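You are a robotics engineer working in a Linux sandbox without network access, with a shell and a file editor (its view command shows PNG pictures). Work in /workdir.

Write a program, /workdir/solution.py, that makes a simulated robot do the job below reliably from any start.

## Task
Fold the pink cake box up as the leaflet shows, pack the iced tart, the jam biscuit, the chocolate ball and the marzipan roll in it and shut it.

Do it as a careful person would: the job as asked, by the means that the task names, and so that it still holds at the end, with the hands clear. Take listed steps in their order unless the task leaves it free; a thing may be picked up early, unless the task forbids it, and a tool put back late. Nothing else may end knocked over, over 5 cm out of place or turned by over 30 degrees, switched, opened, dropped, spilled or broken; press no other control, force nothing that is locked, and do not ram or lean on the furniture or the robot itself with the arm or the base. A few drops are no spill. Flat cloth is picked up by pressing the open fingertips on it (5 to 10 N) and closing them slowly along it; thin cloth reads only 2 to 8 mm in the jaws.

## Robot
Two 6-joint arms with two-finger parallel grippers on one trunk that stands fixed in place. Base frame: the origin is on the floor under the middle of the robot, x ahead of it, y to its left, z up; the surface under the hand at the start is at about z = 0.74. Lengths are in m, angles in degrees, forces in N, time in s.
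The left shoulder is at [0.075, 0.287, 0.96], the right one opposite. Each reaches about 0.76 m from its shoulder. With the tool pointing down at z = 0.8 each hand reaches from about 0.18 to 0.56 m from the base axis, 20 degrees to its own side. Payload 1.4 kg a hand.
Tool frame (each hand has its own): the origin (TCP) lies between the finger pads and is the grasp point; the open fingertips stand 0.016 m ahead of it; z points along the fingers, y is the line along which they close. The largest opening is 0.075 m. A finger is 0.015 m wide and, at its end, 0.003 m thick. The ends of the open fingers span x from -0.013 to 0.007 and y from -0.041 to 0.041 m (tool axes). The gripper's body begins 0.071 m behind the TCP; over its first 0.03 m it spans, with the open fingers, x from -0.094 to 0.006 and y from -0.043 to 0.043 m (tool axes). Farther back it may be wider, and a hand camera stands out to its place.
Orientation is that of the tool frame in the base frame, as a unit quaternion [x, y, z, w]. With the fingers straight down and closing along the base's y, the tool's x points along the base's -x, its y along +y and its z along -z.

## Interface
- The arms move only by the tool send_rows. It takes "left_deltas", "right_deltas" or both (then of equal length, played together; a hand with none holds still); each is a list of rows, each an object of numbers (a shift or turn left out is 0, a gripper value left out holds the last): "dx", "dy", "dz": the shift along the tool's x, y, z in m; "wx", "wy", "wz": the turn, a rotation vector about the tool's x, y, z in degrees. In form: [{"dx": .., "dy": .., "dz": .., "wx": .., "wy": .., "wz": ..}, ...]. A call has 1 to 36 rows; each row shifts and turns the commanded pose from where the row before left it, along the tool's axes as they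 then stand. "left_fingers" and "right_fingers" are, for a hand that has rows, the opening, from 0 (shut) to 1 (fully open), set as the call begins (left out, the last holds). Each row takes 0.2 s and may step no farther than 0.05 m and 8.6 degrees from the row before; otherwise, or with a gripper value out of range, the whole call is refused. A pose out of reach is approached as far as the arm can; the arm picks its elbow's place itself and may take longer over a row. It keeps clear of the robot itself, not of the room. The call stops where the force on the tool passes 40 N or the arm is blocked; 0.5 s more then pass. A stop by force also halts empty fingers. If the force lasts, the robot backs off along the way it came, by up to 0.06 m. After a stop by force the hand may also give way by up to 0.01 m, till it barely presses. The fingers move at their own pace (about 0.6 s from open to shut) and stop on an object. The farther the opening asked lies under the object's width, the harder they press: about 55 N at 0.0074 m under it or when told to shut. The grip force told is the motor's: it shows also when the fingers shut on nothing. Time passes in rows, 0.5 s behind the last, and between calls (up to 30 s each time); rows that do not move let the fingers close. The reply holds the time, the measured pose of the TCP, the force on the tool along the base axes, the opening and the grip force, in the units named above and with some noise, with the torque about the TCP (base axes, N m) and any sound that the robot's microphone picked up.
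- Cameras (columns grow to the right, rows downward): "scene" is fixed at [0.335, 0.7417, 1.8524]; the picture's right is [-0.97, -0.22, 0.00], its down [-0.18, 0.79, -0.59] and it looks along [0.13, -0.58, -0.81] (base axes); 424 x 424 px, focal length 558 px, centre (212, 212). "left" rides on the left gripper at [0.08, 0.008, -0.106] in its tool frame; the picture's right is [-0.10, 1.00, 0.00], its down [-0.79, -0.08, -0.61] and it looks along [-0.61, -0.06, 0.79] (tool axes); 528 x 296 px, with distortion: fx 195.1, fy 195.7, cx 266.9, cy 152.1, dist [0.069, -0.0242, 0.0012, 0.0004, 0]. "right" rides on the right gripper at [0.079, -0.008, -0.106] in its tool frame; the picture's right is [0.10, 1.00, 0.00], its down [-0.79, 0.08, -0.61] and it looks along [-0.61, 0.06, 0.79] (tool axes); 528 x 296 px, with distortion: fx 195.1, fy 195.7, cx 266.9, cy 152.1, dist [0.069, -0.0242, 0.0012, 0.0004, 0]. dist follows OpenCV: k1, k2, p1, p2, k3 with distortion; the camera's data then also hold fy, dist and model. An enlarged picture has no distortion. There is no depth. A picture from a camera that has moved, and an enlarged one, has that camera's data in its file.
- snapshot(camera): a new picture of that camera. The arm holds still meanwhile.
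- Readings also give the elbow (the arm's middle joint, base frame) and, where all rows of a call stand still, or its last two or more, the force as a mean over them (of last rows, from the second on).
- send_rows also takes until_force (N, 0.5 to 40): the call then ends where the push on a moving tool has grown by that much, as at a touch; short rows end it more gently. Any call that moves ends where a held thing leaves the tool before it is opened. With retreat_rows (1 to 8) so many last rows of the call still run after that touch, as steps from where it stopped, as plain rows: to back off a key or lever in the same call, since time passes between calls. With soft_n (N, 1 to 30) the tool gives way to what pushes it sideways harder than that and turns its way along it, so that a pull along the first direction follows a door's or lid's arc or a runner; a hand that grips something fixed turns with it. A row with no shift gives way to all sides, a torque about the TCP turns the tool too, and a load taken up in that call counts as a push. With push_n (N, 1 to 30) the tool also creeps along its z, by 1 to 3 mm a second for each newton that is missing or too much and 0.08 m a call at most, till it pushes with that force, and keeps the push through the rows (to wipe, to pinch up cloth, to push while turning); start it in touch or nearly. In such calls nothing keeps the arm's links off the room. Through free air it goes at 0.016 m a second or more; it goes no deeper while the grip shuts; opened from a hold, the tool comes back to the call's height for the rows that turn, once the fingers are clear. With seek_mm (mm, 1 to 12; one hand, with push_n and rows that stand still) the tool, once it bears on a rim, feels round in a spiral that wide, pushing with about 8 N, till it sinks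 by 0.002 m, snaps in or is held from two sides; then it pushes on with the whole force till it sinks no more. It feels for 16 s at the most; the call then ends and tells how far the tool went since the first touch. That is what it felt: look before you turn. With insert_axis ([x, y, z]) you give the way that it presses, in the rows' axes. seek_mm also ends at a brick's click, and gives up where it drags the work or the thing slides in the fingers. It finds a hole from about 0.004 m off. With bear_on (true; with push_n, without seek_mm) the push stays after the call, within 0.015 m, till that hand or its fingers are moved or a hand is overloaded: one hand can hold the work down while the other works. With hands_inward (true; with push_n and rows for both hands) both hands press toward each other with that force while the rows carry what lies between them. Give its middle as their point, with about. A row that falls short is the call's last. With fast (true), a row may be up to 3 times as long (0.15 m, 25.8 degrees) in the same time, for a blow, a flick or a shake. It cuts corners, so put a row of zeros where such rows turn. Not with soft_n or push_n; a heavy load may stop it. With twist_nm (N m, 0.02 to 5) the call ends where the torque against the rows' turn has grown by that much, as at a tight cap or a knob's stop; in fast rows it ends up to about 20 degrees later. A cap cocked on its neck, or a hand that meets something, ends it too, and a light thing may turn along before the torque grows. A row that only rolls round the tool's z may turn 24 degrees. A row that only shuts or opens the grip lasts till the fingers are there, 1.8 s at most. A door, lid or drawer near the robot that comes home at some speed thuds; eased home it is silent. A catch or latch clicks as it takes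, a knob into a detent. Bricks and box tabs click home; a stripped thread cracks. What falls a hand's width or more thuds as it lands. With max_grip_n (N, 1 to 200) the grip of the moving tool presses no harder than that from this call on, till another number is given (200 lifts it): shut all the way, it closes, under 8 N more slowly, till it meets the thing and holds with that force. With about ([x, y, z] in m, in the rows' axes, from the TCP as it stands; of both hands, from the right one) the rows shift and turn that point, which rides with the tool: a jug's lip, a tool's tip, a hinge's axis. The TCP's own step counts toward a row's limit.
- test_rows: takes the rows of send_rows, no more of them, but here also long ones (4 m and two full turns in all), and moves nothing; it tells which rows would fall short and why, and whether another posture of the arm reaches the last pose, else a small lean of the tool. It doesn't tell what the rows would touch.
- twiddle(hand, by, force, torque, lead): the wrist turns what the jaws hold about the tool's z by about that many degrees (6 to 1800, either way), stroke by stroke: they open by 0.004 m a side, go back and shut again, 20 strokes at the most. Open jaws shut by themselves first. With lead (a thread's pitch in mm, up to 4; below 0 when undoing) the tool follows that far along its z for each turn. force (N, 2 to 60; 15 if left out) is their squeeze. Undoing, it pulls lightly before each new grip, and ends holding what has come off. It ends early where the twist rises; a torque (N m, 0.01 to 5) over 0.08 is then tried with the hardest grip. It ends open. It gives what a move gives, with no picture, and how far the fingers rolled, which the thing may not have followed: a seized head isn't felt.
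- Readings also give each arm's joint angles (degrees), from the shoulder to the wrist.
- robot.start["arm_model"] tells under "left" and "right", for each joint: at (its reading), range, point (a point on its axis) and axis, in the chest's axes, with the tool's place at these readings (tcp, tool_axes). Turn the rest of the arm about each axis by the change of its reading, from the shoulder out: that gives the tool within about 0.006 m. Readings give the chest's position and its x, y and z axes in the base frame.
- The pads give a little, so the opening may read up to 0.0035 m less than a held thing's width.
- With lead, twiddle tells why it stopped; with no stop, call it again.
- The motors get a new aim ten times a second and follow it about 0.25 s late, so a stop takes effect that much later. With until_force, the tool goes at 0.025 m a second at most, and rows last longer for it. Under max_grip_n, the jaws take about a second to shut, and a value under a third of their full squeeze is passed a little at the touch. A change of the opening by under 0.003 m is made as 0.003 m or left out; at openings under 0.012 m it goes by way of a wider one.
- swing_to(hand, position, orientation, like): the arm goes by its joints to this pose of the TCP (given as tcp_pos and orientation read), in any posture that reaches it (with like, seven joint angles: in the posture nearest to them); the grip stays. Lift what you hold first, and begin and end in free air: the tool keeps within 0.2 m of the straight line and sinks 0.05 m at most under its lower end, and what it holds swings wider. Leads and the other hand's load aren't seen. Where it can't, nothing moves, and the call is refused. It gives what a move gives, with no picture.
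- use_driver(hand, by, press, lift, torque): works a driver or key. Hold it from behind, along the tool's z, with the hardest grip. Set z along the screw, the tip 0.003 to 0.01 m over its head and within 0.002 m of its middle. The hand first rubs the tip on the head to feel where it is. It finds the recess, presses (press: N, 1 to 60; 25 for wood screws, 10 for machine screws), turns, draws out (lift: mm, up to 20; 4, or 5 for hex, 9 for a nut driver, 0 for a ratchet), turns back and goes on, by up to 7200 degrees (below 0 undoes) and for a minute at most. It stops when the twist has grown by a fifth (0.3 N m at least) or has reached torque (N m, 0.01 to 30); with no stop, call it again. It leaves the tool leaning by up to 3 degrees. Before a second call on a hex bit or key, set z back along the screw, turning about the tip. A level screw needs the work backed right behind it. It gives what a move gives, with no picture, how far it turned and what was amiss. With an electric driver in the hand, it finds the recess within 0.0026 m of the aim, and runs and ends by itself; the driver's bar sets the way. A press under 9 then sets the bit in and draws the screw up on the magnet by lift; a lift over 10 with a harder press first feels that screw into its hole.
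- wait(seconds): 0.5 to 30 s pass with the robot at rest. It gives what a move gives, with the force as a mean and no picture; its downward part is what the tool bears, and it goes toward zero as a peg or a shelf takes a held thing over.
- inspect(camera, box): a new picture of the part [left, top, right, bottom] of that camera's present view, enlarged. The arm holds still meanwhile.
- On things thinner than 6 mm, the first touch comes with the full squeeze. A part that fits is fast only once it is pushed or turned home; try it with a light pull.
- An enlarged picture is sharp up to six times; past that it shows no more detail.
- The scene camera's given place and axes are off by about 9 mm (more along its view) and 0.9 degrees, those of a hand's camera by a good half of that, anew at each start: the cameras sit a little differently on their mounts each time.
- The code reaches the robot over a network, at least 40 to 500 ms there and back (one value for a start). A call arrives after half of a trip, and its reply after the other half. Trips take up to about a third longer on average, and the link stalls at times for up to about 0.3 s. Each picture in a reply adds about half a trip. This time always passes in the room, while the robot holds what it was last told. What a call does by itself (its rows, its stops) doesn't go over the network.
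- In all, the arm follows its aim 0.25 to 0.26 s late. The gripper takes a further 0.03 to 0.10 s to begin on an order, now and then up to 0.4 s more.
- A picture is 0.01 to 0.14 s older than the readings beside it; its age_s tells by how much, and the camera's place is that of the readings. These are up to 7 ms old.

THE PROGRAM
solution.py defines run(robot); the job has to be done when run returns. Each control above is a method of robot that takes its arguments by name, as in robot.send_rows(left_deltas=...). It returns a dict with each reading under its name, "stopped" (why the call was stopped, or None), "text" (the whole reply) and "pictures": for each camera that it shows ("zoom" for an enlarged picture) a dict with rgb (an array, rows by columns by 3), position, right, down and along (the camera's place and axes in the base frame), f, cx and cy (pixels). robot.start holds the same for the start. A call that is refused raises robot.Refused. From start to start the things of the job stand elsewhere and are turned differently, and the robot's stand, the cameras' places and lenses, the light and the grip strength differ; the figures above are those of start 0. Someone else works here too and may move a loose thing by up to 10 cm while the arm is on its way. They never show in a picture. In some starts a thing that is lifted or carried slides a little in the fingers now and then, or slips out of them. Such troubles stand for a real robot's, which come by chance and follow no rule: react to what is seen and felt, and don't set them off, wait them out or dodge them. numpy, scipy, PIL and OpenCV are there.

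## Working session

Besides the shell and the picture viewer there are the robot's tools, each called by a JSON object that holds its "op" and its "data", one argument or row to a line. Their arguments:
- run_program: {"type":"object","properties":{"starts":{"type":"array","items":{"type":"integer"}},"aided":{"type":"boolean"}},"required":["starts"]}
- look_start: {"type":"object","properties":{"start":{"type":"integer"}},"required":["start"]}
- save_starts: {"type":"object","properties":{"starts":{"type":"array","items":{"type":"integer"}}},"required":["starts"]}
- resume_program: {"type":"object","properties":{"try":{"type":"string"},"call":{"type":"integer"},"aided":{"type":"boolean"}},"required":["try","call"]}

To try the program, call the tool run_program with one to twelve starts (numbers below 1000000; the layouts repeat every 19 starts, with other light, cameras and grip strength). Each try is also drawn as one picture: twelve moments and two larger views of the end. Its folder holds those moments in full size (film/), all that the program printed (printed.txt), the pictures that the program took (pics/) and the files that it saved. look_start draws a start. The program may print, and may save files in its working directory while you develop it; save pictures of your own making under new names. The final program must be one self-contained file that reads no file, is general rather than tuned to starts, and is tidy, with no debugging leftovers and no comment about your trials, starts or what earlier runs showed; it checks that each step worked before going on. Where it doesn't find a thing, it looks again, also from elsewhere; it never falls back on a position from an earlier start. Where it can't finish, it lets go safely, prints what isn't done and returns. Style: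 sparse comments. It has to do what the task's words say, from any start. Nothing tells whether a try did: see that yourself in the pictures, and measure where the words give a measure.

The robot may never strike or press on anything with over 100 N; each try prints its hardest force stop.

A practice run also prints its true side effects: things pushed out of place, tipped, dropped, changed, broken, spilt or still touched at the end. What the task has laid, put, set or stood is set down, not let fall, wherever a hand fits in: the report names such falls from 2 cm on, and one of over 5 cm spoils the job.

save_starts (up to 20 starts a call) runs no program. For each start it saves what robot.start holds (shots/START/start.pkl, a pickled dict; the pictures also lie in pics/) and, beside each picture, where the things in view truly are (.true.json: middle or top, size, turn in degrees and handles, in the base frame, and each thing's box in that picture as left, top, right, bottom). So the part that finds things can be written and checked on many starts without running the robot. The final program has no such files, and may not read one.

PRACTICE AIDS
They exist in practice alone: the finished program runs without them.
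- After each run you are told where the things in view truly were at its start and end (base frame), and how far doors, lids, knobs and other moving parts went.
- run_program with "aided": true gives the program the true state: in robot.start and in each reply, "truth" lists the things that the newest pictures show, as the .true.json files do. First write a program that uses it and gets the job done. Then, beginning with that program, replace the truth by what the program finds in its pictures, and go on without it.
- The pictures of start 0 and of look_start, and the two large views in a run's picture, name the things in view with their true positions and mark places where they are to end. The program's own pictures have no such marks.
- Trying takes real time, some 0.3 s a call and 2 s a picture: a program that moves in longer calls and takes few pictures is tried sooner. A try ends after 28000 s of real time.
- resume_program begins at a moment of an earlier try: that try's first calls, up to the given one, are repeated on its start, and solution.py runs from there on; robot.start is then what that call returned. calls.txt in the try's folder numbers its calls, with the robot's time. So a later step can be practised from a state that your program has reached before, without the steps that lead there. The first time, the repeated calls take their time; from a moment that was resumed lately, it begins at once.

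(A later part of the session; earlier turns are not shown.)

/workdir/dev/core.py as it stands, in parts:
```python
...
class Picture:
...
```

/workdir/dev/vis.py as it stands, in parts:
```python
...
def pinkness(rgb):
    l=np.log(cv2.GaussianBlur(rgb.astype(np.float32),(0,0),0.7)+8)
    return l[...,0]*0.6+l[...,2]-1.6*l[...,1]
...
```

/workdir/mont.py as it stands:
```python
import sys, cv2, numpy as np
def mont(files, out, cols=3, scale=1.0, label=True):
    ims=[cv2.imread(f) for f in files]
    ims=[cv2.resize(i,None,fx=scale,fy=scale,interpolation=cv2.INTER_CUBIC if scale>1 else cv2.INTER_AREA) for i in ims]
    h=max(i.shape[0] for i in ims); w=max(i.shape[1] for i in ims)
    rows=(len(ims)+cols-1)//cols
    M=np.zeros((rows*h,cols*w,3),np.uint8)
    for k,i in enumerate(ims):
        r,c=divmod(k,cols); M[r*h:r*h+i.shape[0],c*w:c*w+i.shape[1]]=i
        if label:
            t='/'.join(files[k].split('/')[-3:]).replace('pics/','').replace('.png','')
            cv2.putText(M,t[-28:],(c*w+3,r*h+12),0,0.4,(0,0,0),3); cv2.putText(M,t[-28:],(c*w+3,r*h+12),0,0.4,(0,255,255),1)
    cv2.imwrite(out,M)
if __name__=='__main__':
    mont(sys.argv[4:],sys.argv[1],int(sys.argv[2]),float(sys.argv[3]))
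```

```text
truly, at the start (base frame, m): pink cake box middle [0.304, 0.107, 0.741], turned -93.0 degrees; iced tart middle [0.414, -0.267, 0.756], turned 144.0 degrees; pink cake box inside top [0.308, 0.107, 0.742], turned -93.0 degrees; jam biscuit middle [0.336, -0.211, 0.756], turned 144.0 degrees; chocolate ball middle [0.484, -0.17, 0.759], turned 144.0 degrees; marzipan roll middle [0.406, -0.114, 0.756], turned 150.0 degrees; cake sheet middle [0.41, -0.191, 0.744], turned 144.0 degrees; pink cake box right inner wall middle [0.296, -0.066, 0.741], turned to 0.0 degrees (shut 90.0, open 0.0); pink cake box front wall middle [0.22, 0.112, 0.741], turned to 0.0 degrees (shut 90.0, open 0.0); pink cake box right front ear middle [0.216, -0.002, 0.741], turned to -0.0 degrees (shut 90.0, open 0.0); pink cake box right outer wall middle [0.298, -0.009, 0.741], turned to -0.0 degrees (shut 90.0, open 0.0); pink cake box right wall top middle [0.297, -0.038, 0.741], turned to 0.0 degrees (shut 90.0, open 0.0); pink cake box right back ear middle [0.381, -0.01, 0.741], turned to 0.0 degrees (shut 90.0, open 0.0); pink cake box back wall middle [0.388, 0.103, 0.741], turned to -0.0 degrees (shut 90.0, open 0.0); pink cake box left front ear middle [0.227, 0.225, 0.741], turned to -0.0 degrees (shut 90.0, open 0.0); pink cake box left outer wall middle [0.31, 0.224, 0.741], turned to -0.0 degrees (shut 90.0, open 0.0)
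truly, at the end (base frame, m): cake sheet middle [0.41, -0.191, 0.744], turned 144.0 degrees; pink cake box left wall top middle [0.373, 0.23, 0.793], turned to 90.6 degrees (shut 90.0, open 0.0); pink cake box left outer wall middle [0.372, 0.232, 0.767], turned to 89.5 degrees (shut 90.0, open 0.0); pink cake box left lid wing middle [0.374, 0.224, 0.771], turned to 88.8 degrees (shut 90.0, open 0.0); pink cake box lid middle [0.413, 0.15, 0.791], turned to 90.7 degrees (shut 90.0, open 0.0); pink cake box tuck flap middle [0.364, 0.126, 0.766], turned to 93.8 degrees (shut 90.0, open 0.0); pink cake box front wall middle [0.36, 0.124, 0.767], turned to 89.1 degrees (shut 90.0, open 0.0); pink cake box right wall top middle [0.452, 0.071, 0.793], turned to 88.9 degrees (shut 90.0, open 0.0)
truly, parts that move: pink cake box right inner wall turns from 90 (shut) to 0 (open) degrees: 0 at the start, -0.1 to 106.2 on the way, 90.4 at the end; pink cake box front wall turns from 90 (shut) to 0 (open) degrees: 0 at the start, 0 to 144.8 on the way, 89.1 at the end; pink cake box right front ear turns from 90 (shut) to 0 (open) degrees: -0 at the start, -8.5 to 151.3 on the way, 89.5 at the end; pink cake box right outer wall turns from 90 (shut) to 0 (open) degrees: -0 at the start, -0.1 to 90.5 on the way, 89.5 at the end; pink cake box right wall top turns from 90 (shut) to 0 (open) degrees: 0 at the start, -0.1 to 103.1 on the way, 88.9 at the end; pink cake box right back ear turns from 90 (shut) to 0 (open) degrees: 0 at the start, -2.3 to 150 on the way, 89.5 at the end; pink cake box back wall turns from 90 (shut) to 0 (open) degrees: -0 at the start, -0.3 to 138.4 on the way, 91.5 at the end; pink cake box left front ear turns from 90 (shut) to 0 (open) degrees: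 -0 at the start, -8.5 to 147.7 on the way, 89.5 at the end

start 51470: the program ran to its end; ended at 969 s after 488 calls; force stops 0; side effects: none; picture: runs/113_start51470/film.png
truly, at the start (base frame, m): pink cake box middle [0.466, 0.186, 0.741], turned -95.0 degrees; iced tart middle [0.513, -0.246, 0.756], turned 120.0 degrees; pink cake box inside top [0.47, 0.185, 0.742], turned -95.0 degrees; jam biscuit middle [0.465, -0.163, 0.756], turned 120.0 degrees; chocolate ball middle [0.617, -0.187, 0.759], turned 120.0 degrees; marzipan roll middle [0.569, -0.104, 0.756], turned 126.0 degrees; pink cake box front wall middle [0.382, 0.193, 0.741], turned to 0.0 degrees (shut 90.0, open 0.0); pink cake box right front ear middle [0.373, 0.08, 0.741], turned to -0.0 degrees (shut 90.0, open 0.0); pink cake box left front ear middle [0.394, 0.307, 0.741], turned to -0.0 degrees (shut 90.0, open 0.0); pink cake box right outer wall middle [0.456, 0.069, 0.741], turned to -0.0 degrees (shut 90.0, open 0.0); pink cake box right wall top middle [0.453, 0.041, 0.741], turned to 0.0 degrees (shut 90.0, open 0.0); pink cake box left outer wall middle [0.476, 0.302, 0.741], turned to -0.0 degrees (shut 90.0, open 0.0); pink cake box right inner wall middle [0.45, 0.013, 0.741], turned to 0.0 degrees (shut 90.0, open 0.0); pink cake box back wall middle [0.55, 0.178, 0.741], turned to -0.0 degrees (shut 90.0, open 0.0); pink cake box left wall top middle [0.479, 0.33, 0.741], turned to 0.0 degrees (shut 90.0, open 0.0); cake sheet middle [0.541, -0.175, 0.744], turned 120.0 degrees
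truly, at the end (base frame, m): pink cake box left wall top middle [0.398, 0.201, 0.793], turned to 88.6 degrees (shut 90.0, open 0.0); pink cake box left outer wall middle [0.397, 0.203, 0.767], turned to 89.5 degrees (shut 90.0, open 0.0); pink cake box left inner wall middle [0.399, 0.199, 0.768], turned to 90.6 degrees (shut 90.0, open 0.0); cake sheet middle [0.542, -0.175, 0.744], turned 120.0 degrees; pink cake box lid middle [0.435, 0.121, 0.791], turned to 90.7 degrees (shut 90.0, open 0.0); pink cake box back wall middle [0.488, 0.146, 0.767], turned to 91.5 degrees (shut 90.0, open 0.0); pink cake box tuck flap middle [0.386, 0.098, 0.766], turned to 94.3 degrees (shut 90.0, open 0.0); pink cake box front wall middle [0.382, 0.096, 0.767], turned to 89.1 degrees (shut 90.0, open 0.0); pink cake box right wall top middle [0.473, 0.041, 0.793], turned to 88.6 degrees (shut 90.0, open 0.0); pink cake box right outer wall middle [0.474, 0.039, 0.767], turned to 89.5 degrees (shut 90.0, open 0.0); pink cake box right lid wing middle [0.469, 0.045, 0.771], turned to 89.6 degrees (shut 90.0, open 0.0); pink cake box right inner wall middle [0.472, 0.043, 0.768], turned to 90.6 degrees (shut 90.0, open 0.0)
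truly, parts that move: pink cake box front wall turns from 90 (shut) to 0 (open) degrees: 0 at the start, 0 to 144.2 on the way, 89.1 at the end; pink cake box right front ear turns from 90 (shut) to 0 (open) degrees: -0 at the start, -7.2 to 153.9 on the way, 89.5 at the end; pink cake box left front ear turns from 90 (shut) to 0 (open) degrees: -0 at the start, -7.2 to 148.3 on the way, 89.5 at the end; pink cake box right outer wall turns from 90 (shut) to 0 (open) degrees: -0 at the start, -0 to 90.5 on the way, 89.5 at the end; pink cake box right wall top turns from 90 (shut) to 0 (open) degrees: 0 at the start, -0.1 to 103.6 on the way, 88.6 at the end; pink cake box left outer wall turns from 90 (shut) to 0 (open) degrees: -0 at the start, -0.3 to 90.5 on the way, 89.5 at the end; pink cake box right inner wall turns from 90 (shut) to 0 (open) degrees: 0 at the start, 0 to 107 on the way, 90.6 at the end; pink cake box back wall turns from 90 (shut) to 0 (open) degrees: -0 at the start, -0.2 to 139.2 on the way, 91.5 at the end

start 51661: the program ran to its end; ended at 975 s after 526 calls; force stops 0; side effects: none; picture: runs/113_start51661/film.png
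truly, at the start (base frame, m): pink cake box middle [0.407, 0.15, 0.741], turned -84.0 degrees; iced tart middle [0.486, -0.153, 0.756], turned -41.0 degrees; pink cake box inside top [0.411, 0.15, 0.742], turned -84.0 degrees; jam biscuit middle [0.558, -0.216, 0.756], turned -41.0 degrees; chocolate ball middle [0.407, -0.244, 0.759], turned -41.0 degrees; marzipan roll middle [0.48, -0.307, 0.756], turned -35.0 degrees; cake sheet middle [0.483, -0.23, 0.744], turned -41.0 degrees; pink cake box right front ear middle [0.337, 0.028, 0.741], turned to -0.0 degrees (shut 90.0, open 0.0); pink cake box front wall middle [0.323, 0.141, 0.741], turned to 0.0 degrees (shut 90.0, open 0.0); pink cake box right outer wall middle [0.42, 0.034, 0.741], turned to -0.0 degrees (shut 90.0, open 0.0); pink cake box right inner wall middle [0.426, -0.022, 0.741], turned to 0.0 degrees (shut 90.0, open 0.0); pink cake box right wall top middle [0.423, 0.005, 0.741], turned to 0.0 degrees (shut 90.0, open 0.0); pink cake box left front ear middle [0.312, 0.254, 0.741], turned to -0.0 degrees (shut 90.0, open 0.0); pink cake box right back ear middle [0.502, 0.045, 0.741], turned to 0.0 degrees (shut 90.0, open 0.0); pink cake box left outer wall middle [0.394, 0.266, 0.741], turned to -0.0 degrees (shut 90.0, open 0.0); pink cake box back wall middle [0.491, 0.159, 0.741], turned to -0.0 degrees (shut 90.0, open 0.0)
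truly, at the end (base frame, m): cake sheet middle [0.483, -0.23, 0.744], turned -41.0 degrees; pink cake box left wall top middle [0.373, 0.211, 0.793], turned to 88.8 degrees (shut 90.0, open 0.0); pink cake box left outer wall middle [0.372, 0.213, 0.767], turned to 89.5 degrees (shut 90.0, open 0.0); pink cake box left lid wing middle [0.374, 0.205, 0.771], turned to 88.8 degrees (shut 90.0, open 0.0); pink cake box lid middle [0.412, 0.131, 0.791], turned to 90.7 degrees (shut 90.0, open 0.0); pink cake box back wall middle [0.464, 0.156, 0.767], turned to 91.5 degrees (shut 90.0, open 0.0); pink cake box tuck flap middle [0.363, 0.107, 0.766], turned to 95.5 degrees (shut 90.0, open 0.0); pink cake box front wall middle [0.359, 0.105, 0.767], turned to 89.1 degrees (shut 90.0, open 0.0); pink cake box right wall top middle [0.451, 0.051, 0.793], turned to 87.3 degrees (shut 90.0, open 0.0); pink cake box right outer wall middle [0.452, 0.049, 0.767], turned to 89.5 degrees (shut 90.0, open 0.0); pink cake box right lid wing middle [0.446, 0.056, 0.771], turned to 91.0 degrees (shut 90.0, open 0.0); pink cake box right inner wall middle [0.45, 0.054, 0.768], turned to 91.9 degrees (shut 90.0, open 0.0)
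truly, parts that move: pink cake box right front ear turns from 90 (shut) to 0 (open) degrees: -0 at the start, -9 to 157.1 on the way, 89.5 at the end; pink cake box front wall turns from 90 (shut) to 0 (open) degrees: 0 at the start, 0 to 145.1 on the way, 89.1 at the end; pink cake box right outer wall turns from 90 (shut) to 0 (open) degrees: -0 at the start, -0.1 to 90.6 on the way, 89.5 at the end; pink cake box right inner wall turns from 90 (shut) to 0 (open) degrees: 0 at the start, -0.3 to 106.9 on the way, 91.9 at the end; pink cake box right wall top turns from 90 (shut) to 0 (open) degrees: 0 at the start, -0.4 to 100.2 on the way, 87.3 at the end; pink cake box left front ear turns from 90 (shut) to 0 (open) degrees: -0 at the start, -9 to 149.1 on the way, 89.5 at the end; pink cake box right back ear turns from 90 (shut) to 0 (open) degrees: 0 at the start, -4.7 to 146.8 on the way, 89.5 at the end; pink cake box left outer wall turns from 90 (shut) to 0 (open) degrees: -0 at the start, -0 to 90.5 on the way, 89.5 at the end

start 51872: the program ran to its end; ended at 1025 s after 516 calls; force stops 0; side effects: none; picture: runs/113_start51872/film.png
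truly, at the start (base frame, m): pink cake box middle [0.37, 0.208, 0.741], turned -114.0 degrees; iced tart middle [0.441, -0.298, 0.756], turned 111.0 degrees; pink cake box inside top [0.374, 0.207, 0.742], turned -114.0 degrees; jam biscuit middle [0.407, -0.208, 0.756], turned 111.0 degrees; chocolate ball middle [0.553, -0.255, 0.759], turned 111.0 degrees; marzipan roll middle [0.519, -0.166, 0.756], turned 117.0 degrees; pink cake box right wall top middle [0.312, 0.075, 0.741], turned to 0.0 degrees (shut 90.0, open 0.0); pink cake box right outer wall middle [0.323, 0.101, 0.741], turned to -0.0 degrees (shut 90.0, open 0.0); pink cake box right inner wall middle [0.301, 0.05, 0.741], turned to 0.0 degrees (shut 90.0, open 0.0); pink cake box right back ear middle [0.401, 0.071, 0.741], turned to 0.0 degrees (shut 90.0, open 0.0); pink cake box right front ear middle [0.249, 0.137, 0.741], turned to -0.0 degrees (shut 90.0, open 0.0); pink cake box back wall middle [0.448, 0.175, 0.741], turned to -0.0 degrees (shut 90.0, open 0.0); pink cake box front wall middle [0.293, 0.242, 0.741], turned to 0.0 degrees (shut 90.0, open 0.0); cake sheet middle [0.48, -0.232, 0.744], turned 111.0 degrees; pink cake box right lid wing middle [0.485, 0.047, 0.741], turned to 0.0 degrees (shut 90.0, open 0.0); pink cake box lid middle [0.524, 0.141, 0.741], turned to 0.0 degrees (shut 90.0, open 0.0)
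truly, at the end (base frame, m): cake sheet middle [0.481, -0.232, 0.744], turned 111.0 degrees; pink cake box left wall top middle [0.386, 0.223, 0.793], turned to 90.2 degrees (shut 90.0, open 0.0); pink cake box left outer wall middle [0.385, 0.225, 0.767], turned to 89.5 degrees (shut 90.0, open 0.0); pink cake box left lid wing middle [0.388, 0.218, 0.771], turned to 88.8 degrees (shut 90.0, open 0.0); pink cake box lid middle [0.437, 0.15, 0.791], turned to 90.7 degrees (shut 90.0, open 0.0); pink cake box back wall middle [0.484, 0.184, 0.767], turned to 91.5 degrees (shut 90.0, open 0.0); pink cake box tuck flap middle [0.392, 0.119, 0.766], turned to 93.7 degrees (shut 90.0, open 0.0); pink cake box front wall middle [0.389, 0.117, 0.767], turned to 89.1 degrees (shut 90.0, open 0.0)
truly, parts that move: pink cake box right wall top turns from 90 (shut) to 0 (open) degrees: 0 at the start, -0.2 to 103.3 on the way, 89.2 at the end; pink cake box right outer wall turns from 90 (shut) to 0 (open) degrees: -0 at the start, -0 to 90.5 on the way, 89.5 at the end; pink cake box right inner wall turns from 90 (shut) to 0 (open) degrees: 0 at the start, -0.1 to 105.8 on the way, 90 at the end; pink cake box right back ear turns from 90 (shut) to 0 (open) degrees: 0 at the start, -2.8 to 153.3 on the way, 89.5 at the end; pink cake box right front ear turns from 90 (shut) to 0 (open) degrees: -0 at the start, -11 to 146.8 on the way, 89.5 at the end; pink cake box back wall turns from 90 (shut) to 0 (open) degrees: -0 at the start, -0.3 to 138.7 on the way, 91.5 at the end; pink cake box front wall turns from 90 (shut) to 0 (open) degrees: 0 at the start, 0 to 146.1 on the way, 89.1 at the end; pink cake box right lid wing turns from 90 (shut) to 0 (open) degrees: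 0 at the start, 0 to 150.6 on the way, 88.8 at the end

start 52083: the program ran to its end; ended at 1120 s after 521 calls; force stops 1, the hardest at 40 N; side effects: none; picture: runs/113_start52083/film.png
truly, at the start (base frame, m): pink cake box middle [0.306, 0.146, 0.741], turned -55.0 degrees; iced tart middle [0.321, -0.196, 0.756], turned -14.0 degrees; pink cake box inside top [0.309, 0.148, 0.742], turned -55.0 degrees; jam biscuit middle [0.414, -0.219, 0.756], turned -14.0 degrees; chocolate ball middle [0.292, -0.313, 0.759], turned -14.0 degrees; marzipan roll middle [0.386, -0.336, 0.756], turned -8.0 degrees; pink cake box front wall middle [0.237, 0.098, 0.741], turned to 0.0 degrees (shut 90.0, open 0.0); pink cake box right front ear middle [0.302, 0.005, 0.741], turned to -0.0 degrees (shut 90.0, open 0.0); pink cake box right outer wall middle [0.372, 0.049, 0.741], turned to -0.0 degrees (shut 90.0, open 0.0); pink cake box right wall top middle [0.388, 0.026, 0.741], turned to 0.0 degrees (shut 90.0, open 0.0); pink cake box right inner wall middle [0.404, 0.003, 0.741], turned to 0.0 degrees (shut 90.0, open 0.0); pink cake box right back ear middle [0.439, 0.099, 0.741], turned to 0.0 degrees (shut 90.0, open 0.0); pink cake box back wall middle [0.376, 0.194, 0.741], turned to -0.0 degrees (shut 90.0, open 0.0); pink cake box left outer wall middle [0.239, 0.242, 0.741], turned to -0.0 degrees (shut 90.0, open 0.0); pink cake box left wall top middle [0.223, 0.265, 0.741], turned to 0.0 degrees (shut 90.0, open 0.0); pink cake box left back ear middle [0.309, 0.287, 0.741], turned to 0.0 degrees (shut 90.0, open 0.0)
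truly, at the end (base frame, m): cake sheet middle [0.353, -0.266, 0.744], turned -14.0 degrees; pink cake box left wall top middle [0.396, 0.214, 0.793], turned to 91.8 degrees (shut 90.0, open 0.0); pink cake box left outer wall middle [0.395, 0.216, 0.767], turned to 89.5 degrees (shut 90.0, open 0.0); pink cake box left lid wing middle [0.397, 0.208, 0.771], turned to 88.8 degrees (shut 90.0, open 0.0); pink cake box left inner wall middle [0.397, 0.211, 0.767], turned to 87.4 degrees (shut 90.0, open 0.0); pink cake box lid middle [0.434, 0.134, 0.791], turned to 90.7 degrees (shut 90.0, open 0.0); pink cake box tuck flap middle [0.384, 0.11, 0.766], turned to 93.7 degrees (shut 90.0, open 0.0); pink cake box front wall middle [0.381, 0.108, 0.767], turned to 89.1 degrees (shut 90.0, open 0.0); pink cake box right wall top middle [0.472, 0.053, 0.793], turned to 87.1 degrees (shut 90.0, open 0.0); pink cake box right outer wall middle [0.473, 0.051, 0.767], turned to 89.5 degrees (shut 90.0, open 0.0); pink cake box right lid wing middle [0.467, 0.059, 0.771], turned to 90.9 degrees (shut 90.0, open 0.0); pink cake box right inner wall middle [0.471, 0.056, 0.768], turned to 92.1 degrees (shut 90.0, open 0.0)
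truly, parts that move: pink cake box front wall turns from 90 (shut) to 0 (open) degrees: 0 at the start, 0 to 144 on the way, 89.1 at the end; pink cake box right front ear turns from 90 (shut) to 0 (open) degrees: -0 at the start, -6.8 to 146.5 on the way, 89.5 at the end; pink cake box right outer wall turns from 90 (shut) to 0 (open) degrees: -0 at the start, -0 to 90.5 on the way, 89.5 at the end; pink cake box right wall top turns from 90 (shut) to 0 (open) degrees: 0 at the start, -0.7 to 99.6 on the way, 87.1 at the end; pink cake box right inner wall turns from 90 (shut) to 0 (open) degrees: 0 at the start, -0.5 to 107.2 on the way, 92.1 at the end; pink cake box right back ear turns from 90 (shut) to 0 (open) degrees: 0 at the start, -12.1 to 148 on the way, 89.5 at the end; pink cake box back wall turns from 90 (shut) to 0 (open) degrees: -0 at the start, -0.1 to 143.5 on the way, 91.5 at the end; pink cake box left outer wall turns from 90 (shut) to 0 (open) degrees: -0 at the start, -0 to 90.5 on the way, 89.5 at the end

start 52295: the program ran to its end; ended at 959 s after 500 calls; force stops 0; side effects: none; picture: runs/113_start52295/film.png
truly, at the start (base frame, m): pink cake box middle [0.316, 0.155, 0.741], turned -111.0 degrees; iced tart middle [0.373, -0.206, 0.756], turned -88.0 degrees; pink cake box inside top [0.32, 0.153, 0.742], turned -111.0 degrees; jam biscuit middle [0.376, -0.302, 0.756], turned -88.0 degrees; chocolate ball middle [0.253, -0.209, 0.759], turned -88.0 degrees; marzipan roll middle [0.256, -0.305, 0.756], turned -82.0 degrees; pink cake box right outer wall middle [0.273, 0.046, 0.741], turned to -0.0 degrees (shut 90.0, open 0.0); pink cake box right wall top middle [0.263, 0.019, 0.741],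 turned to 0.0 degrees (shut 90.0, open 0.0); pink cake box right inner wall middle [0.253, -0.007, 0.741], turned to 0.0 degrees (shut 90.0, open 0.0); pink cake box right front ear middle [0.197, 0.079, 0.741], turned to -0.0 degrees (shut 90.0, open 0.0); pink cake box right back ear middle [0.351, 0.018, 0.741], turned to 0.0 degrees (shut 90.0, open 0.0); cake sheet middle [0.314, -0.255, 0.744], turned -88.0 degrees; pink cake box front wall middle [0.238, 0.185, 0.741], turned to 0.0 degrees (shut 90.0, open 0.0); pink cake box back wall middle [0.395, 0.124, 0.741], turned to -0.0 degrees (shut 90.0, open 0.0); pink cake box right lid wing middle [0.437, -0.003, 0.741], turned to 0.0 degrees (shut 90.0, open 0.0); pink cake box lid middle [0.472, 0.093, 0.741], turned to -0.0 degrees (shut 90.0, open 0.0)
truly, at the end (base frame, m): cake sheet middle [0.314, -0.255, 0.744], turned -88.0 degrees; pink cake box left wall top middle [0.385, 0.206, 0.793], turned to 90.0 degrees (shut 90.0, open 0.0); pink cake box left outer wall middle [0.384, 0.208, 0.767], turned to 89.5 degrees (shut 90.0, open 0.0); pink cake box lid middle [0.422, 0.125, 0.791], turned to 90.7 degrees (shut 90.0, open 0.0); pink cake box tuck flap middle [0.373, 0.102, 0.766], turned to 95.2 degrees (shut 90.0, open 0.0); pink cake box front wall middle [0.369, 0.1, 0.767], turned to 89.1 degrees (shut 90.0, open 0.0); pink cake box right wall top middle [0.46, 0.045, 0.793], turned to 88.9 degrees (shut 90.0, open 0.0); pink cake box right outer wall middle [0.461, 0.043, 0.767], turned to 89.5 degrees (shut 90.0, open 0.0); pink cake box right lid wing middle [0.456, 0.049, 0.771], turned to 88.9 degrees (shut 90.0, open 0.0); pink cake box right inner wall middle [0.459, 0.047, 0.768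], turned to 90.3 degrees (shut 90.0, open 0.0)
truly, parts that move: pink cake box right outer wall turns from 90 (shut) to 0 (open) degrees: -0 at the start, -0 to 90.5 on the way, 89.5 at the end; pink cake box right wall top turns from 90 (shut) to 0 (open) degrees: 0 at the start, 0 to 103.4 on the way, 88.9 at the end; pink cake box right inner wall turns from 90 (shut) to 0 (open) degrees: 0 at the start, 0 to 108.1 on the way, 90.3 at the end; pink cake box right front ear turns from 90 (shut) to 0 (open) degrees: -0 at the start, -10.5 to 148.9 on the way, 89.5 at the end; pink cake box right back ear turns from 90 (shut) to 0 (open) degrees: 0 at the start, -5.4 to 155.5 on the way, 89.5 at the end; pink cake box front wall turns from 90 (shut) to 0 (open) degrees: 0 at the start, 0 to 145.9 on the way, 89.1 at the end; pink cake box back wall turns from 90 (shut) to 0 (open) degrees: -0 at the start, -0.2 to 140.2 on the way, 91.5 at the end; pink cake box right lid wing turns from 90 (shut) to 0 (open) degrees: 0 at the start, 0 to 151.4 on the way, 88.9 at the end
```

```bash
cd /workdir; ls runs/113_start51040/pics | head -30; cat runs/113_start51040/calls.txt | tr '\n' ';'; ls runs/113_start51040/pics/*.png | xargs python3 mont.py m.png 3 1.0
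```

```text
000_left.json
000_left.png
000_right.json
000_right.png
000_scene.json
000_scene.png
003_scene.json
003_scene.png
004_left.json
004_left.png
007_left.json
007_left.png
014_scene.json
014_scene.png
015_left.json
015_left.png
019_left.json
019_left.png
027_scene.json
027_scene.png
028_left.json
028_left.png
032_left.json
032_left.png
1 1.4 s send_rows;2 2.4 s send_rows;3 2.5 s snapshot;4 2.6 s snapshot;5 10.3 s send_rows;6 10.4 s snapshot;7 12.8 s send_rows;8 14.2 s send_rows;9 17.2 s send_rows;10 18.0 s send_rows;11 20.7 s send_rows;12 20.7 s snapshot;13 20.9 s snapshot;14 30.3 s send_rows;15 33.3 s send_rows;16 33.4 s snapshot;17 35.8 s send_rows;18 37.2 s send_rows;19 40.2 s send_rows;20 41.0 s send_rows;21 43.6 s send_rows;22 43.7 s snapshot;23 43.8 s snapshot;24 53.3 s send_rows;25 56.3 s send_rows;26 56.4 s snapshot;27 58.8 s send_rows;28 60.2 s send_rows;29 63.2 s send_rows;30 64.0 s send_rows;
```

View /workdir/m.png

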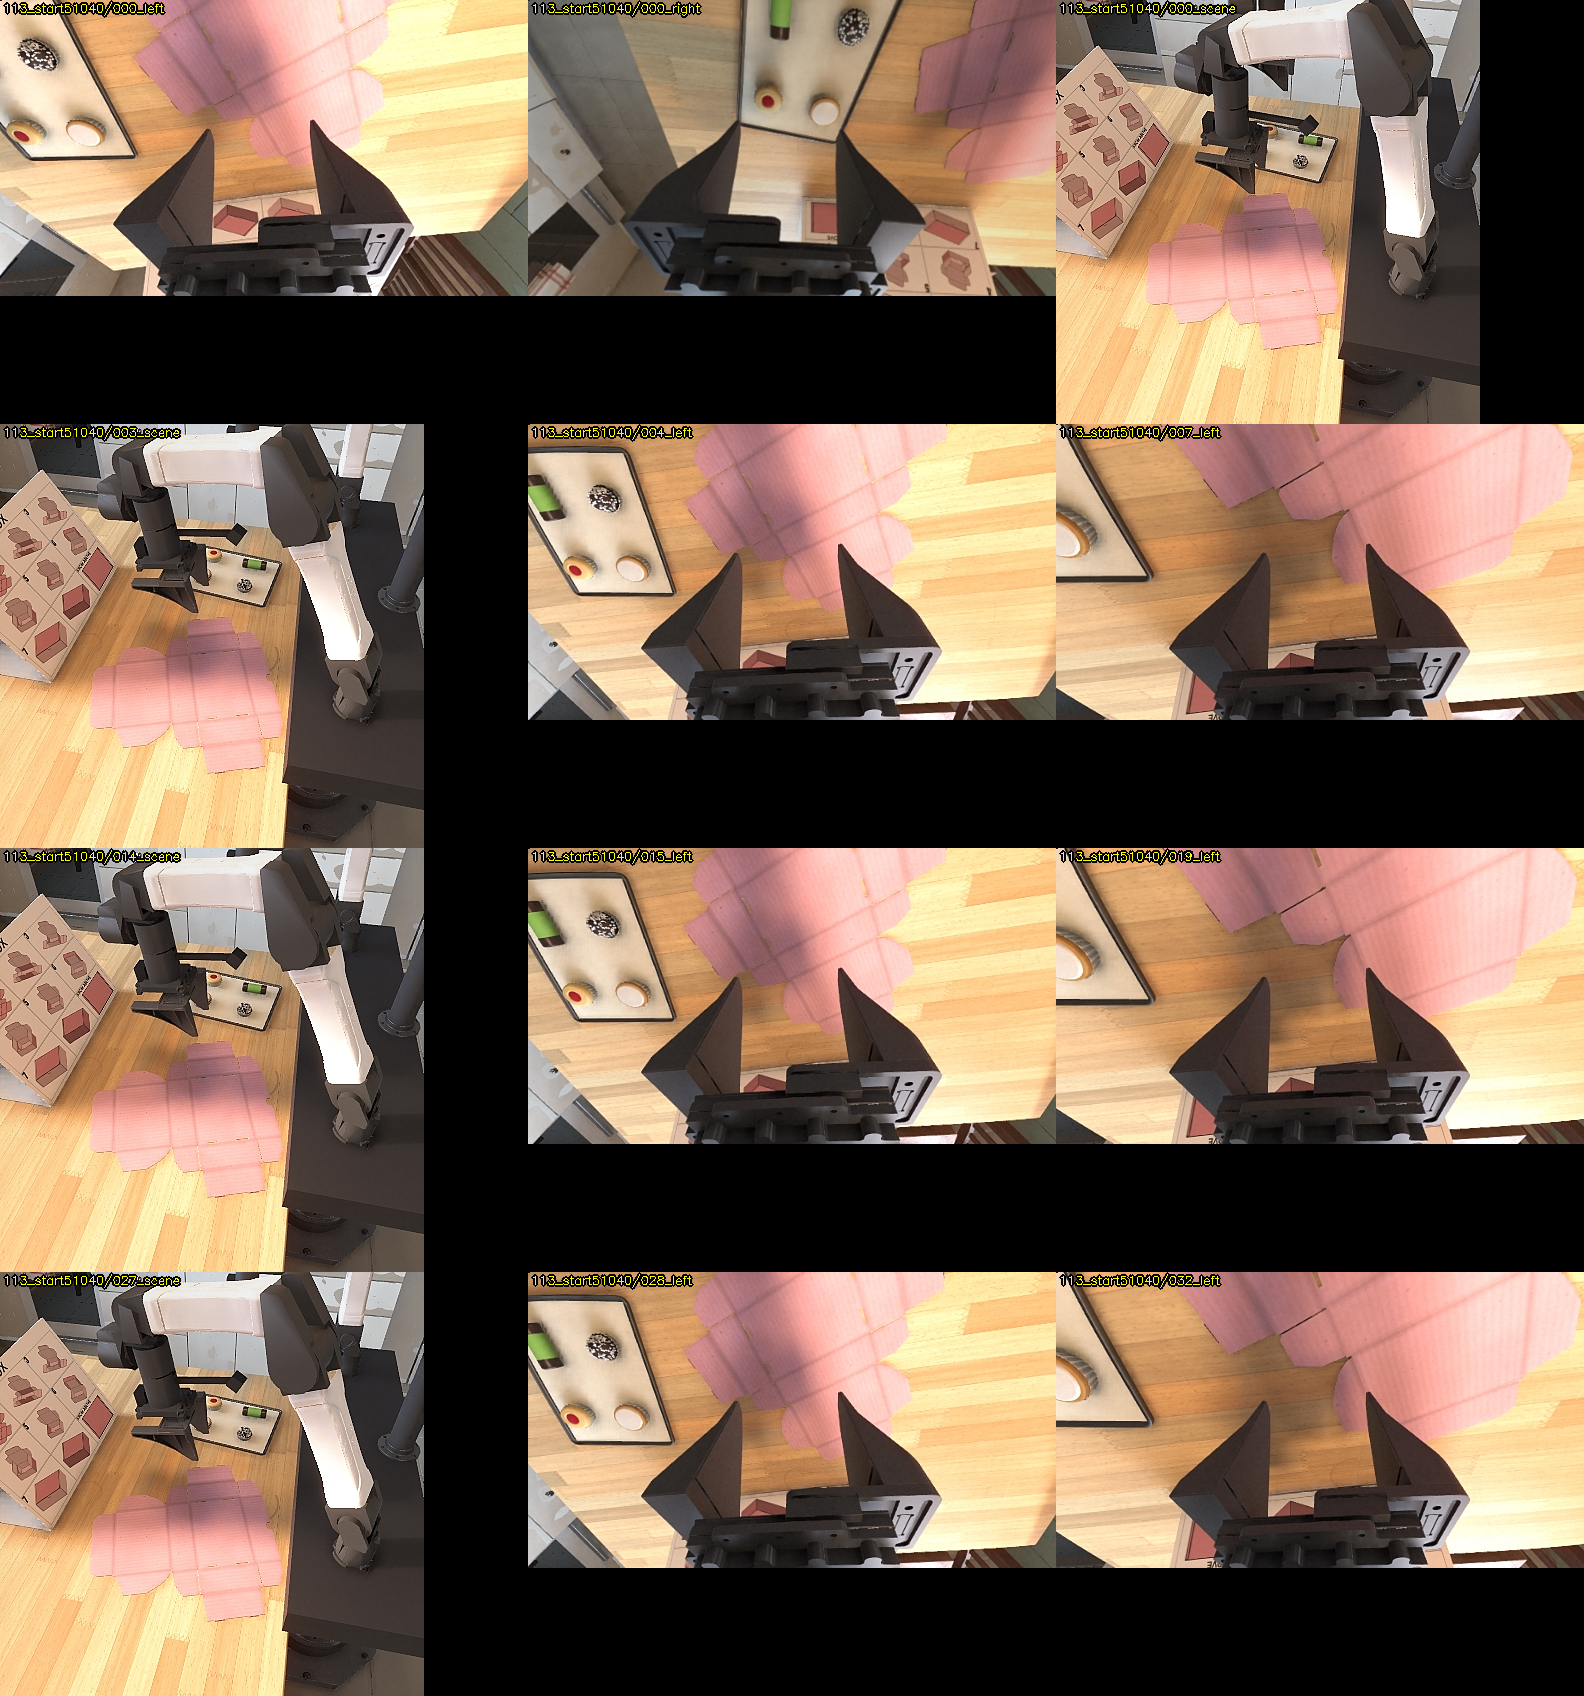

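```bash
cd /workdir && cat > pm.py <<'E'
import sys,json; sys.path.insert(0,'/workdir/dev')
from core import *
def load(f):
    d=json.load(open(f[:-4]+'.json')); d['rgb']=cv2.imread(f)[:,:,::-1].copy(); return d
if __name__=='__main__':
    rows=[]
    for f in sys.argv[1:]:
        p=Picture(load(f)); a=p.rgb[:,:,::-1]
        b=cv2.applyColorMap(np.uint8(np.clip(128+p.pinkness*400,0,255)),cv2.COLORMAP_JET)
        c=np.dstack([p.pink*255,(p.pinkness<-0.2)*120,p.dark*120]).astype(np.uint8)
        rows.append(cv2.resize(np.hstack([a,b,c]),(1584,296)))
    cv2.imwrite('m.png',np.vstack(rows))
E
python3 pm.py runs/113_start51040/pics/004_left.png runs/113_start51040/pics/007_left.png; python3 - <<'E'
import sys; sys.path.insert(0,'/workdir')
from pm import *
p=Picture(load('/workdir/runs/113_start51040/pics/007_left.png'))
for n,(u,v) in dict(card_lit=(420,50),card_lit2=(480,30),card_mid=(320,60),card_shadow=(200,25),card_sh2=(150,20),tab_lit=(470,160),tab_lit2=(400,190),tab_mid=(80,40),tab_sh=(220,100),tab_sh2=(150,120)).items(): print(n,p.smooth[v,u].round(),p.pinkness[v,u].round(3))
E
```

```text
card_lit [253. 203. 194.] -0.115
card_lit2 [255. 214. 205.] -0.136
card_mid [212. 138. 130.] -0.015
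card_shadow [142.  95.  99.] 0.072
card_sh2 [188. 124. 125.] 0.047
tab_lit [253. 209. 149.] -0.411
tab_lit2 [254. 222. 170.] -0.377
tab_mid [215. 163. 109.] -0.424
tab_sh [127.  88.  58.] -0.365
tab_sh2 [196. 132.  79.] -0.446
```

View /workdir/m.png

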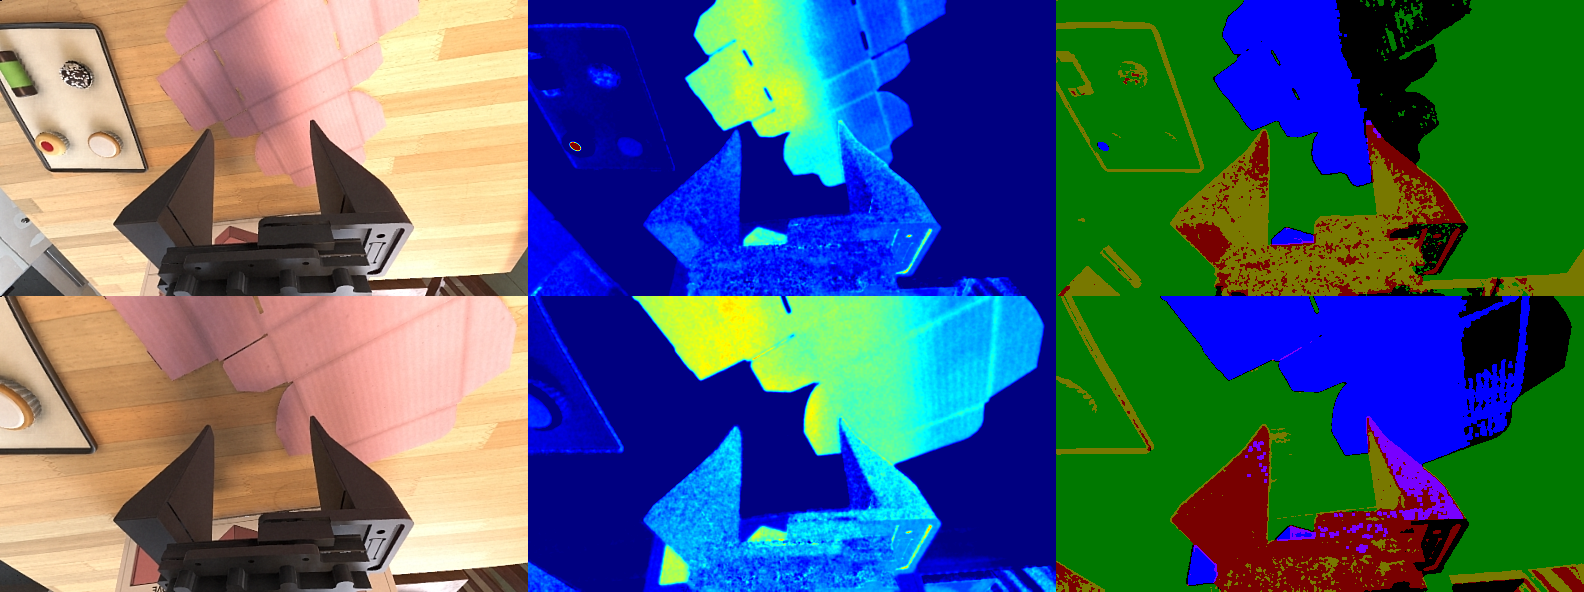

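```bash
cd /workdir && ls shots | wc -l && python3 - <<'E'
import sys; sys.path.insert(0,'/workdir')
from pm import *
p=Picture(load('/workdir/runs/113_start51040/pics/004_left.png'))
s=cv2.GaussianBlur(p.rgb.astype(np.float32),(0,0),1.5)
m=np.zeros(s.shape[:2],np.uint8); cv2.fillPoly(m,[np.int32([(190,5),(400,5),(375,60),(365,120),(300,110),(270,130),(185,100)])],1)
v=s[m>0]
for g in range(90,235,8):
    k=abs(v[:,1]-g)<4
    if k.sum()>20: a=np.median(v[k],0); print(g,k.sum(),a.round(1),(a[0]/a[1]).round(3),(a[2]/a[1]).round(3))
E
```

```text
19
90 347 [137.9  92.5  96.3] 1.49 1.04
98 1284 [145.9  97.5 103.5] 1.496 1.062
106 1688 [158.3 105.7 111.4] 1.499 1.055
114 1957 [170.3 114.4 120.3] 1.489 1.052
122 1835 [182.7 122.  126.1] 1.497 1.033
130 1198 [194.8 129.6 131.4] 1.503 1.014
138 952 [205.3 137.5 138.7] 1.494 1.009
146 402 [222.2 146.  142. ] 1.522 0.972
154 412 [233.6 154.1 148.7] 1.516 0.965
162 481 [244.9 162.2 155.4] 1.51 0.958
170 505 [252.7 170.  162.2] 1.486 0.954
178 584 [254.4 178.3 169.6] 1.427 0.951
186 687 [254.3 186.5 177. ] 1.363 0.949
194 1237 [254.1 194.6 184. ] 1.305 0.945
202 1729 [254.1 202.1 191.5] 1.257 0.948
210 3668 [254.3 211.4 201.2] 1.203 0.952
218 2301 [254.3 216.2 206.7] 1.176 0.956
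226 109 [253.8 223.9 197.7] 1.134 0.883
234 67 [253.5 234.  174. ] 1.083 0.744
```

{"op": "save_starts", "data": {
  "starts": [51040,60001,60002,60003,60004,60005,60006,60007,60008,60009,60010,60011,60012,60013,60014,60015,60016,60017,60018,60019]
}}

```text
shots/51040: start.pkl, pics/000_scene.true.json, pics/000_right.true.json, pics/000_left.true.json
shots/60001: start.pkl, pics/000_scene.true.json, pics/000_right.true.json, pics/000_left.true.json
shots/60002: start.pkl, pics/000_scene.true.json, pics/000_right.true.json, pics/000_left.true.json
shots/60003: start.pkl, pics/000_scene.true.json, pics/000_right.true.json, pics/000_left.true.json
shots/60004: start.pkl, pics/000_scene.true.json, pics/000_right.true.json, pics/000_left.true.json
shots/60005: start.pkl, pics/000_scene.true.json, pics/000_right.true.json, pics/000_left.true.json
shots/60006: start.pkl, pics/000_scene.true.json, pics/000_right.true.json, pics/000_left.true.json
shots/60007: start.pkl, pics/000_scene.true.json, pics/000_right.true.json, pics/000_left.true.json
shots/60008: start.pkl, pics/000_scene.true.json, pics/000_right.true.json, pics/000_left.true.json
shots/60009: start.pkl, pics/000_scene.true.json, pics/000_right.true.json, pics/000_left.true.json
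shots/60010: start.pkl, pics/000_scene.true.json, pics/000_right.true.json, pics/000_left.true.json
shots/60011: start.pkl, pics/000_scene.true.json, pics/000_right.true.json, pics/000_left.true.json
shots/60012: start.pkl, pics/000_scene.true.json, pics/000_right.true.json, pics/000_left.true.json
shots/60013: start.pkl, pics/000_scene.true.json, pics/000_right.true.json, pics/000_left.true.json
shots/60014: start.pkl, pics/000_scene.true.json, pics/000_right.true.json, pics/000_left.true.json
shots/60015: start.pkl, pics/000_scene.true.json, pics/000_right.true.json, pics/000_left.true.json
shots/60016: start.pkl, pics/000_scene.true.json, pics/000_right.true.json, pics/000_left.true.json
shots/60017: start.pkl, pics/000_scene.true.json, pics/000_right.true.json, pics/000_left.true.json
shots/60018: start.pkl, pics/000_scene.true.json, pics/000_right.true.json, pics/000_left.true.json
shots/60019: start.pkl, pics/000_scene.true.json, pics/000_right.true.json, pics/000_left.true.json
```

{"op": "save_starts", "data": {
  "starts": [60020,60021,60022,60023,60024,60025,60026,60027,60028,60029,60030,60031,60032,60033,60034,60035,60036,60037,60038,60039]
}}

```text
shots/60020: start.pkl, pics/000_scene.true.json, pics/000_right.true.json, pics/000_left.true.json
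shots/60021: start.pkl, pics/000_scene.true.json, pics/000_right.true.json, pics/000_left.true.json
shots/60022: start.pkl, pics/000_scene.true.json, pics/000_right.true.json, pics/000_left.true.json
shots/60023: start.pkl, pics/000_scene.true.json, pics/000_right.true.json, pics/000_left.true.json
shots/60024: start.pkl, pics/000_scene.true.json, pics/000_right.true.json, pics/000_left.true.json
shots/60025: start.pkl, pics/000_scene.true.json, pics/000_right.true.json, pics/000_left.true.json
shots/60026: start.pkl, pics/000_scene.true.json, pics/000_right.true.json, pics/000_left.true.json
shots/60027: start.pkl, pics/000_scene.true.json, pics/000_right.true.json, pics/000_left.true.json
shots/60028: start.pkl, pics/000_scene.true.json, pics/000_right.true.json, pics/000_left.true.json
shots/60029: start.pkl, pics/000_scene.true.json, pics/000_right.true.json, pics/000_left.true.json
shots/60030: start.pkl, pics/000_scene.true.json, pics/000_right.true.json, pics/000_left.true.json
shots/60031: start.pkl, pics/000_scene.true.json, pics/000_right.true.json, pics/000_left.true.json
shots/60032: start.pkl, pics/000_scene.true.json, pics/000_right.true.json, pics/000_left.true.json
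shots/60033: start.pkl, pics/000_scene.true.json, pics/000_right.true.json, pics/000_left.true.json
shots/60034: start.pkl, pics/000_scene.true.json, pics/000_right.true.json, pics/000_left.true.json
shots/60035: start.pkl, pics/000_scene.true.json, pics/000_right.true.json, pics/000_left.true.json
shots/60036: start.pkl, pics/000_scene.true.json, pics/000_right.true.json, pics/000_left.true.json
shots/60037: start.pkl, pics/000_scene.true.json, pics/000_right.true.json, pics/000_left.true.json
shots/60038: start.pkl, pics/000_scene.true.json, pics/000_right.true.json, pics/000_left.true.json
shots/60039: start.pkl, pics/000_scene.true.json, pics/000_right.true.json, pics/000_left.true.json
```

{"op": "save_starts", "data": {
  "starts": [60040,60041,60042,60043,60044,60045,60046,60047,60048,60049,60050,60051,60052,60053,60054,60055,60056,60057,60058,60059]
}}

```text
shots/60040: start.pkl, pics/000_scene.true.json, pics/000_right.true.json, pics/000_left.true.json
shots/60041: start.pkl, pics/000_scene.true.json, pics/000_right.true.json, pics/000_left.true.json
shots/60042: start.pkl, pics/000_scene.true.json, pics/000_right.true.json, pics/000_left.true.json
shots/60043: start.pkl, pics/000_scene.true.json, pics/000_right.true.json, pics/000_left.true.json
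shots/60044: start.pkl, pics/000_scene.true.json, pics/000_right.true.json, pics/000_left.true.json
shots/60045: start.pkl, pics/000_scene.true.json, pics/000_right.true.json, pics/000_left.true.json
shots/60046: start.pkl, pics/000_scene.true.json, pics/000_right.true.json, pics/000_left.true.json
shots/60047: start.pkl, pics/000_scene.true.json, pics/000_right.true.json, pics/000_left.true.json
shots/60048: start.pkl, pics/000_scene.true.json, pics/000_right.true.json, pics/000_left.true.json
shots/60049: start.pkl, pics/000_scene.true.json, pics/000_right.true.json, pics/000_left.true.json
shots/60050: start.pkl, pics/000_scene.true.json, pics/000_right.true.json, pics/000_left.true.json
shots/60051: start.pkl, pics/000_scene.true.json, pics/000_right.true.json, pics/000_left.true.json
shots/60052: start.pkl, pics/000_scene.true.json, pics/000_right.true.json, pics/000_left.true.json
shots/60053: start.pkl, pics/000_scene.true.json, pics/000_right.true.json, pics/000_left.true.json
shots/60054: start.pkl, pics/000_scene.true.json, pics/000_right.true.json, pics/000_left.true.json
shots/60055: start.pkl, pics/000_scene.true.json, pics/000_right.true.json, pics/000_left.true.json
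shots/60056: start.pkl, pics/000_scene.true.json, pics/000_right.true.json, pics/000_left.true.json
shots/60057: start.pkl, pics/000_scene.true.json, pics/000_right.true.json, pics/000_left.true.json
shots/60058: start.pkl, pics/000_scene.true.json, pics/000_right.true.json, pics/000_left.true.json
shots/60059: start.pkl, pics/000_scene.true.json, pics/000_right.true.json, pics/000_left.true.json
```

{"op": "save_starts", "data": {
  "starts": [60060,60061,60062,60063,60064,60065,60066,60067,60068,60069,60070,60071,60072,60073,60074,60075,60076,60077,60078,60079]
}}

```text
shots/60060: start.pkl, pics/000_scene.true.json, pics/000_right.true.json, pics/000_left.true.json
shots/60061: start.pkl, pics/000_scene.true.json, pics/000_right.true.json, pics/000_left.true.json
shots/60062: start.pkl, pics/000_scene.true.json, pics/000_right.true.json, pics/000_left.true.json
shots/60063: start.pkl, pics/000_scene.true.json, pics/000_right.true.json, pics/000_left.true.json
shots/60064: start.pkl, pics/000_scene.true.json, pics/000_right.true.json, pics/000_left.true.json
shots/60065: start.pkl, pics/000_scene.true.json, pics/000_right.true.json, pics/000_left.true.json
shots/60066: start.pkl, pics/000_scene.true.json, pics/000_right.true.json, pics/000_left.true.json
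shots/60067: start.pkl, pics/000_scene.true.json, pics/000_right.true.json, pics/000_left.true.json
shots/60068: start.pkl, pics/000_scene.true.json, pics/000_right.true.json, pics/000_left.true.json
shots/60069: start.pkl, pics/000_scene.true.json, pics/000_right.true.json, pics/000_left.true.json
shots/60070: start.pkl, pics/000_scene.true.json, pics/000_right.true.json, pics/000_left.true.json
shots/60071: start.pkl, pics/000_scene.true.json, pics/000_right.true.json, pics/000_left.true.json
shots/60072: start.pkl, pics/000_scene.true.json, pics/000_right.true.json, pics/000_left.true.json
shots/60073: start.pkl, pics/000_scene.true.json, pics/000_right.true.json, pics/000_left.true.json
shots/60074: start.pkl, pics/000_scene.true.json, pics/000_right.true.json, pics/000_left.true.json
shots/60075: start.pkl, pics/000_scene.true.json, pics/000_right.true.json, pics/000_left.true.json
shots/60076: start.pkl, pics/000_scene.true.json, pics/000_right.true.json, pics/000_left.true.json
shots/60077: start.pkl, pics/000_scene.true.json, pics/000_right.true.json, pics/000_left.true.json
shots/60078: start.pkl, pics/000_scene.true.json, pics/000_right.true.json, pics/000_left.true.json
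shots/60079: start.pkl, pics/000_scene.true.json, pics/000_right.true.json, pics/000_left.true.json
```

{"op": "save_starts", "data": {
  "starts": [60080,60081,60082,60083,60084,60085,60086,60087,60088,60089,60090,60091,60092,60093,60094,60095,60096,60097,60098,60099]
}}

```text
shots/60080: start.pkl, pics/000_scene.true.json, pics/000_right.true.json, pics/000_left.true.json
shots/60081: start.pkl, pics/000_scene.true.json, pics/000_right.true.json, pics/000_left.true.json
shots/60082: start.pkl, pics/000_scene.true.json, pics/000_right.true.json, pics/000_left.true.json
shots/60083: start.pkl, pics/000_scene.true.json, pics/000_right.true.json, pics/000_left.true.json
shots/60084: start.pkl, pics/000_scene.true.json, pics/000_right.true.json, pics/000_left.true.json
shots/60085: start.pkl, pics/000_scene.true.json, pics/000_right.true.json, pics/000_left.true.json
shots/60086: start.pkl, pics/000_scene.true.json, pics/000_right.true.json, pics/000_left.true.json
shots/60087: start.pkl, pics/000_scene.true.json, pics/000_right.true.json, pics/000_left.true.json
shots/60088: start.pkl, pics/000_scene.true.json, pics/000_right.true.json, pics/000_left.true.json
shots/60089: start.pkl, pics/000_scene.true.json, pics/000_right.true.json, pics/000_left.true.json
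shots/60090: start.pkl, pics/000_scene.true.json, pics/000_right.true.json, pics/000_left.true.json
shots/60091: start.pkl, pics/000_scene.true.json, pics/000_right.true.json, pics/000_left.true.json
shots/60092: start.pkl, pics/000_scene.true.json, pics/000_right.true.json, pics/000_left.true.json
shots/60093: start.pkl, pics/000_scene.true.json, pics/000_right.true.json, pics/000_left.true.json
shots/60094: start.pkl, pics/000_scene.true.json, pics/000_right.true.json, pics/000_left.true.json
shots/60095: start.pkl, pics/000_scene.true.json, pics/000_right.true.json, pics/000_left.true.json
shots/60096: start.pkl, pics/000_scene.true.json, pics/000_right.true.json, pics/000_left.true.json
shots/60097: start.pkl, pics/000_scene.true.json, pics/000_right.true.json, pics/000_left.true.json
shots/60098: start.pkl, pics/000_scene.true.json, pics/000_right.true.json, pics/000_left.true.json
shots/60099: start.pkl, pics/000_scene.true.json, pics/000_right.true.json, pics/000_left.true.json
```

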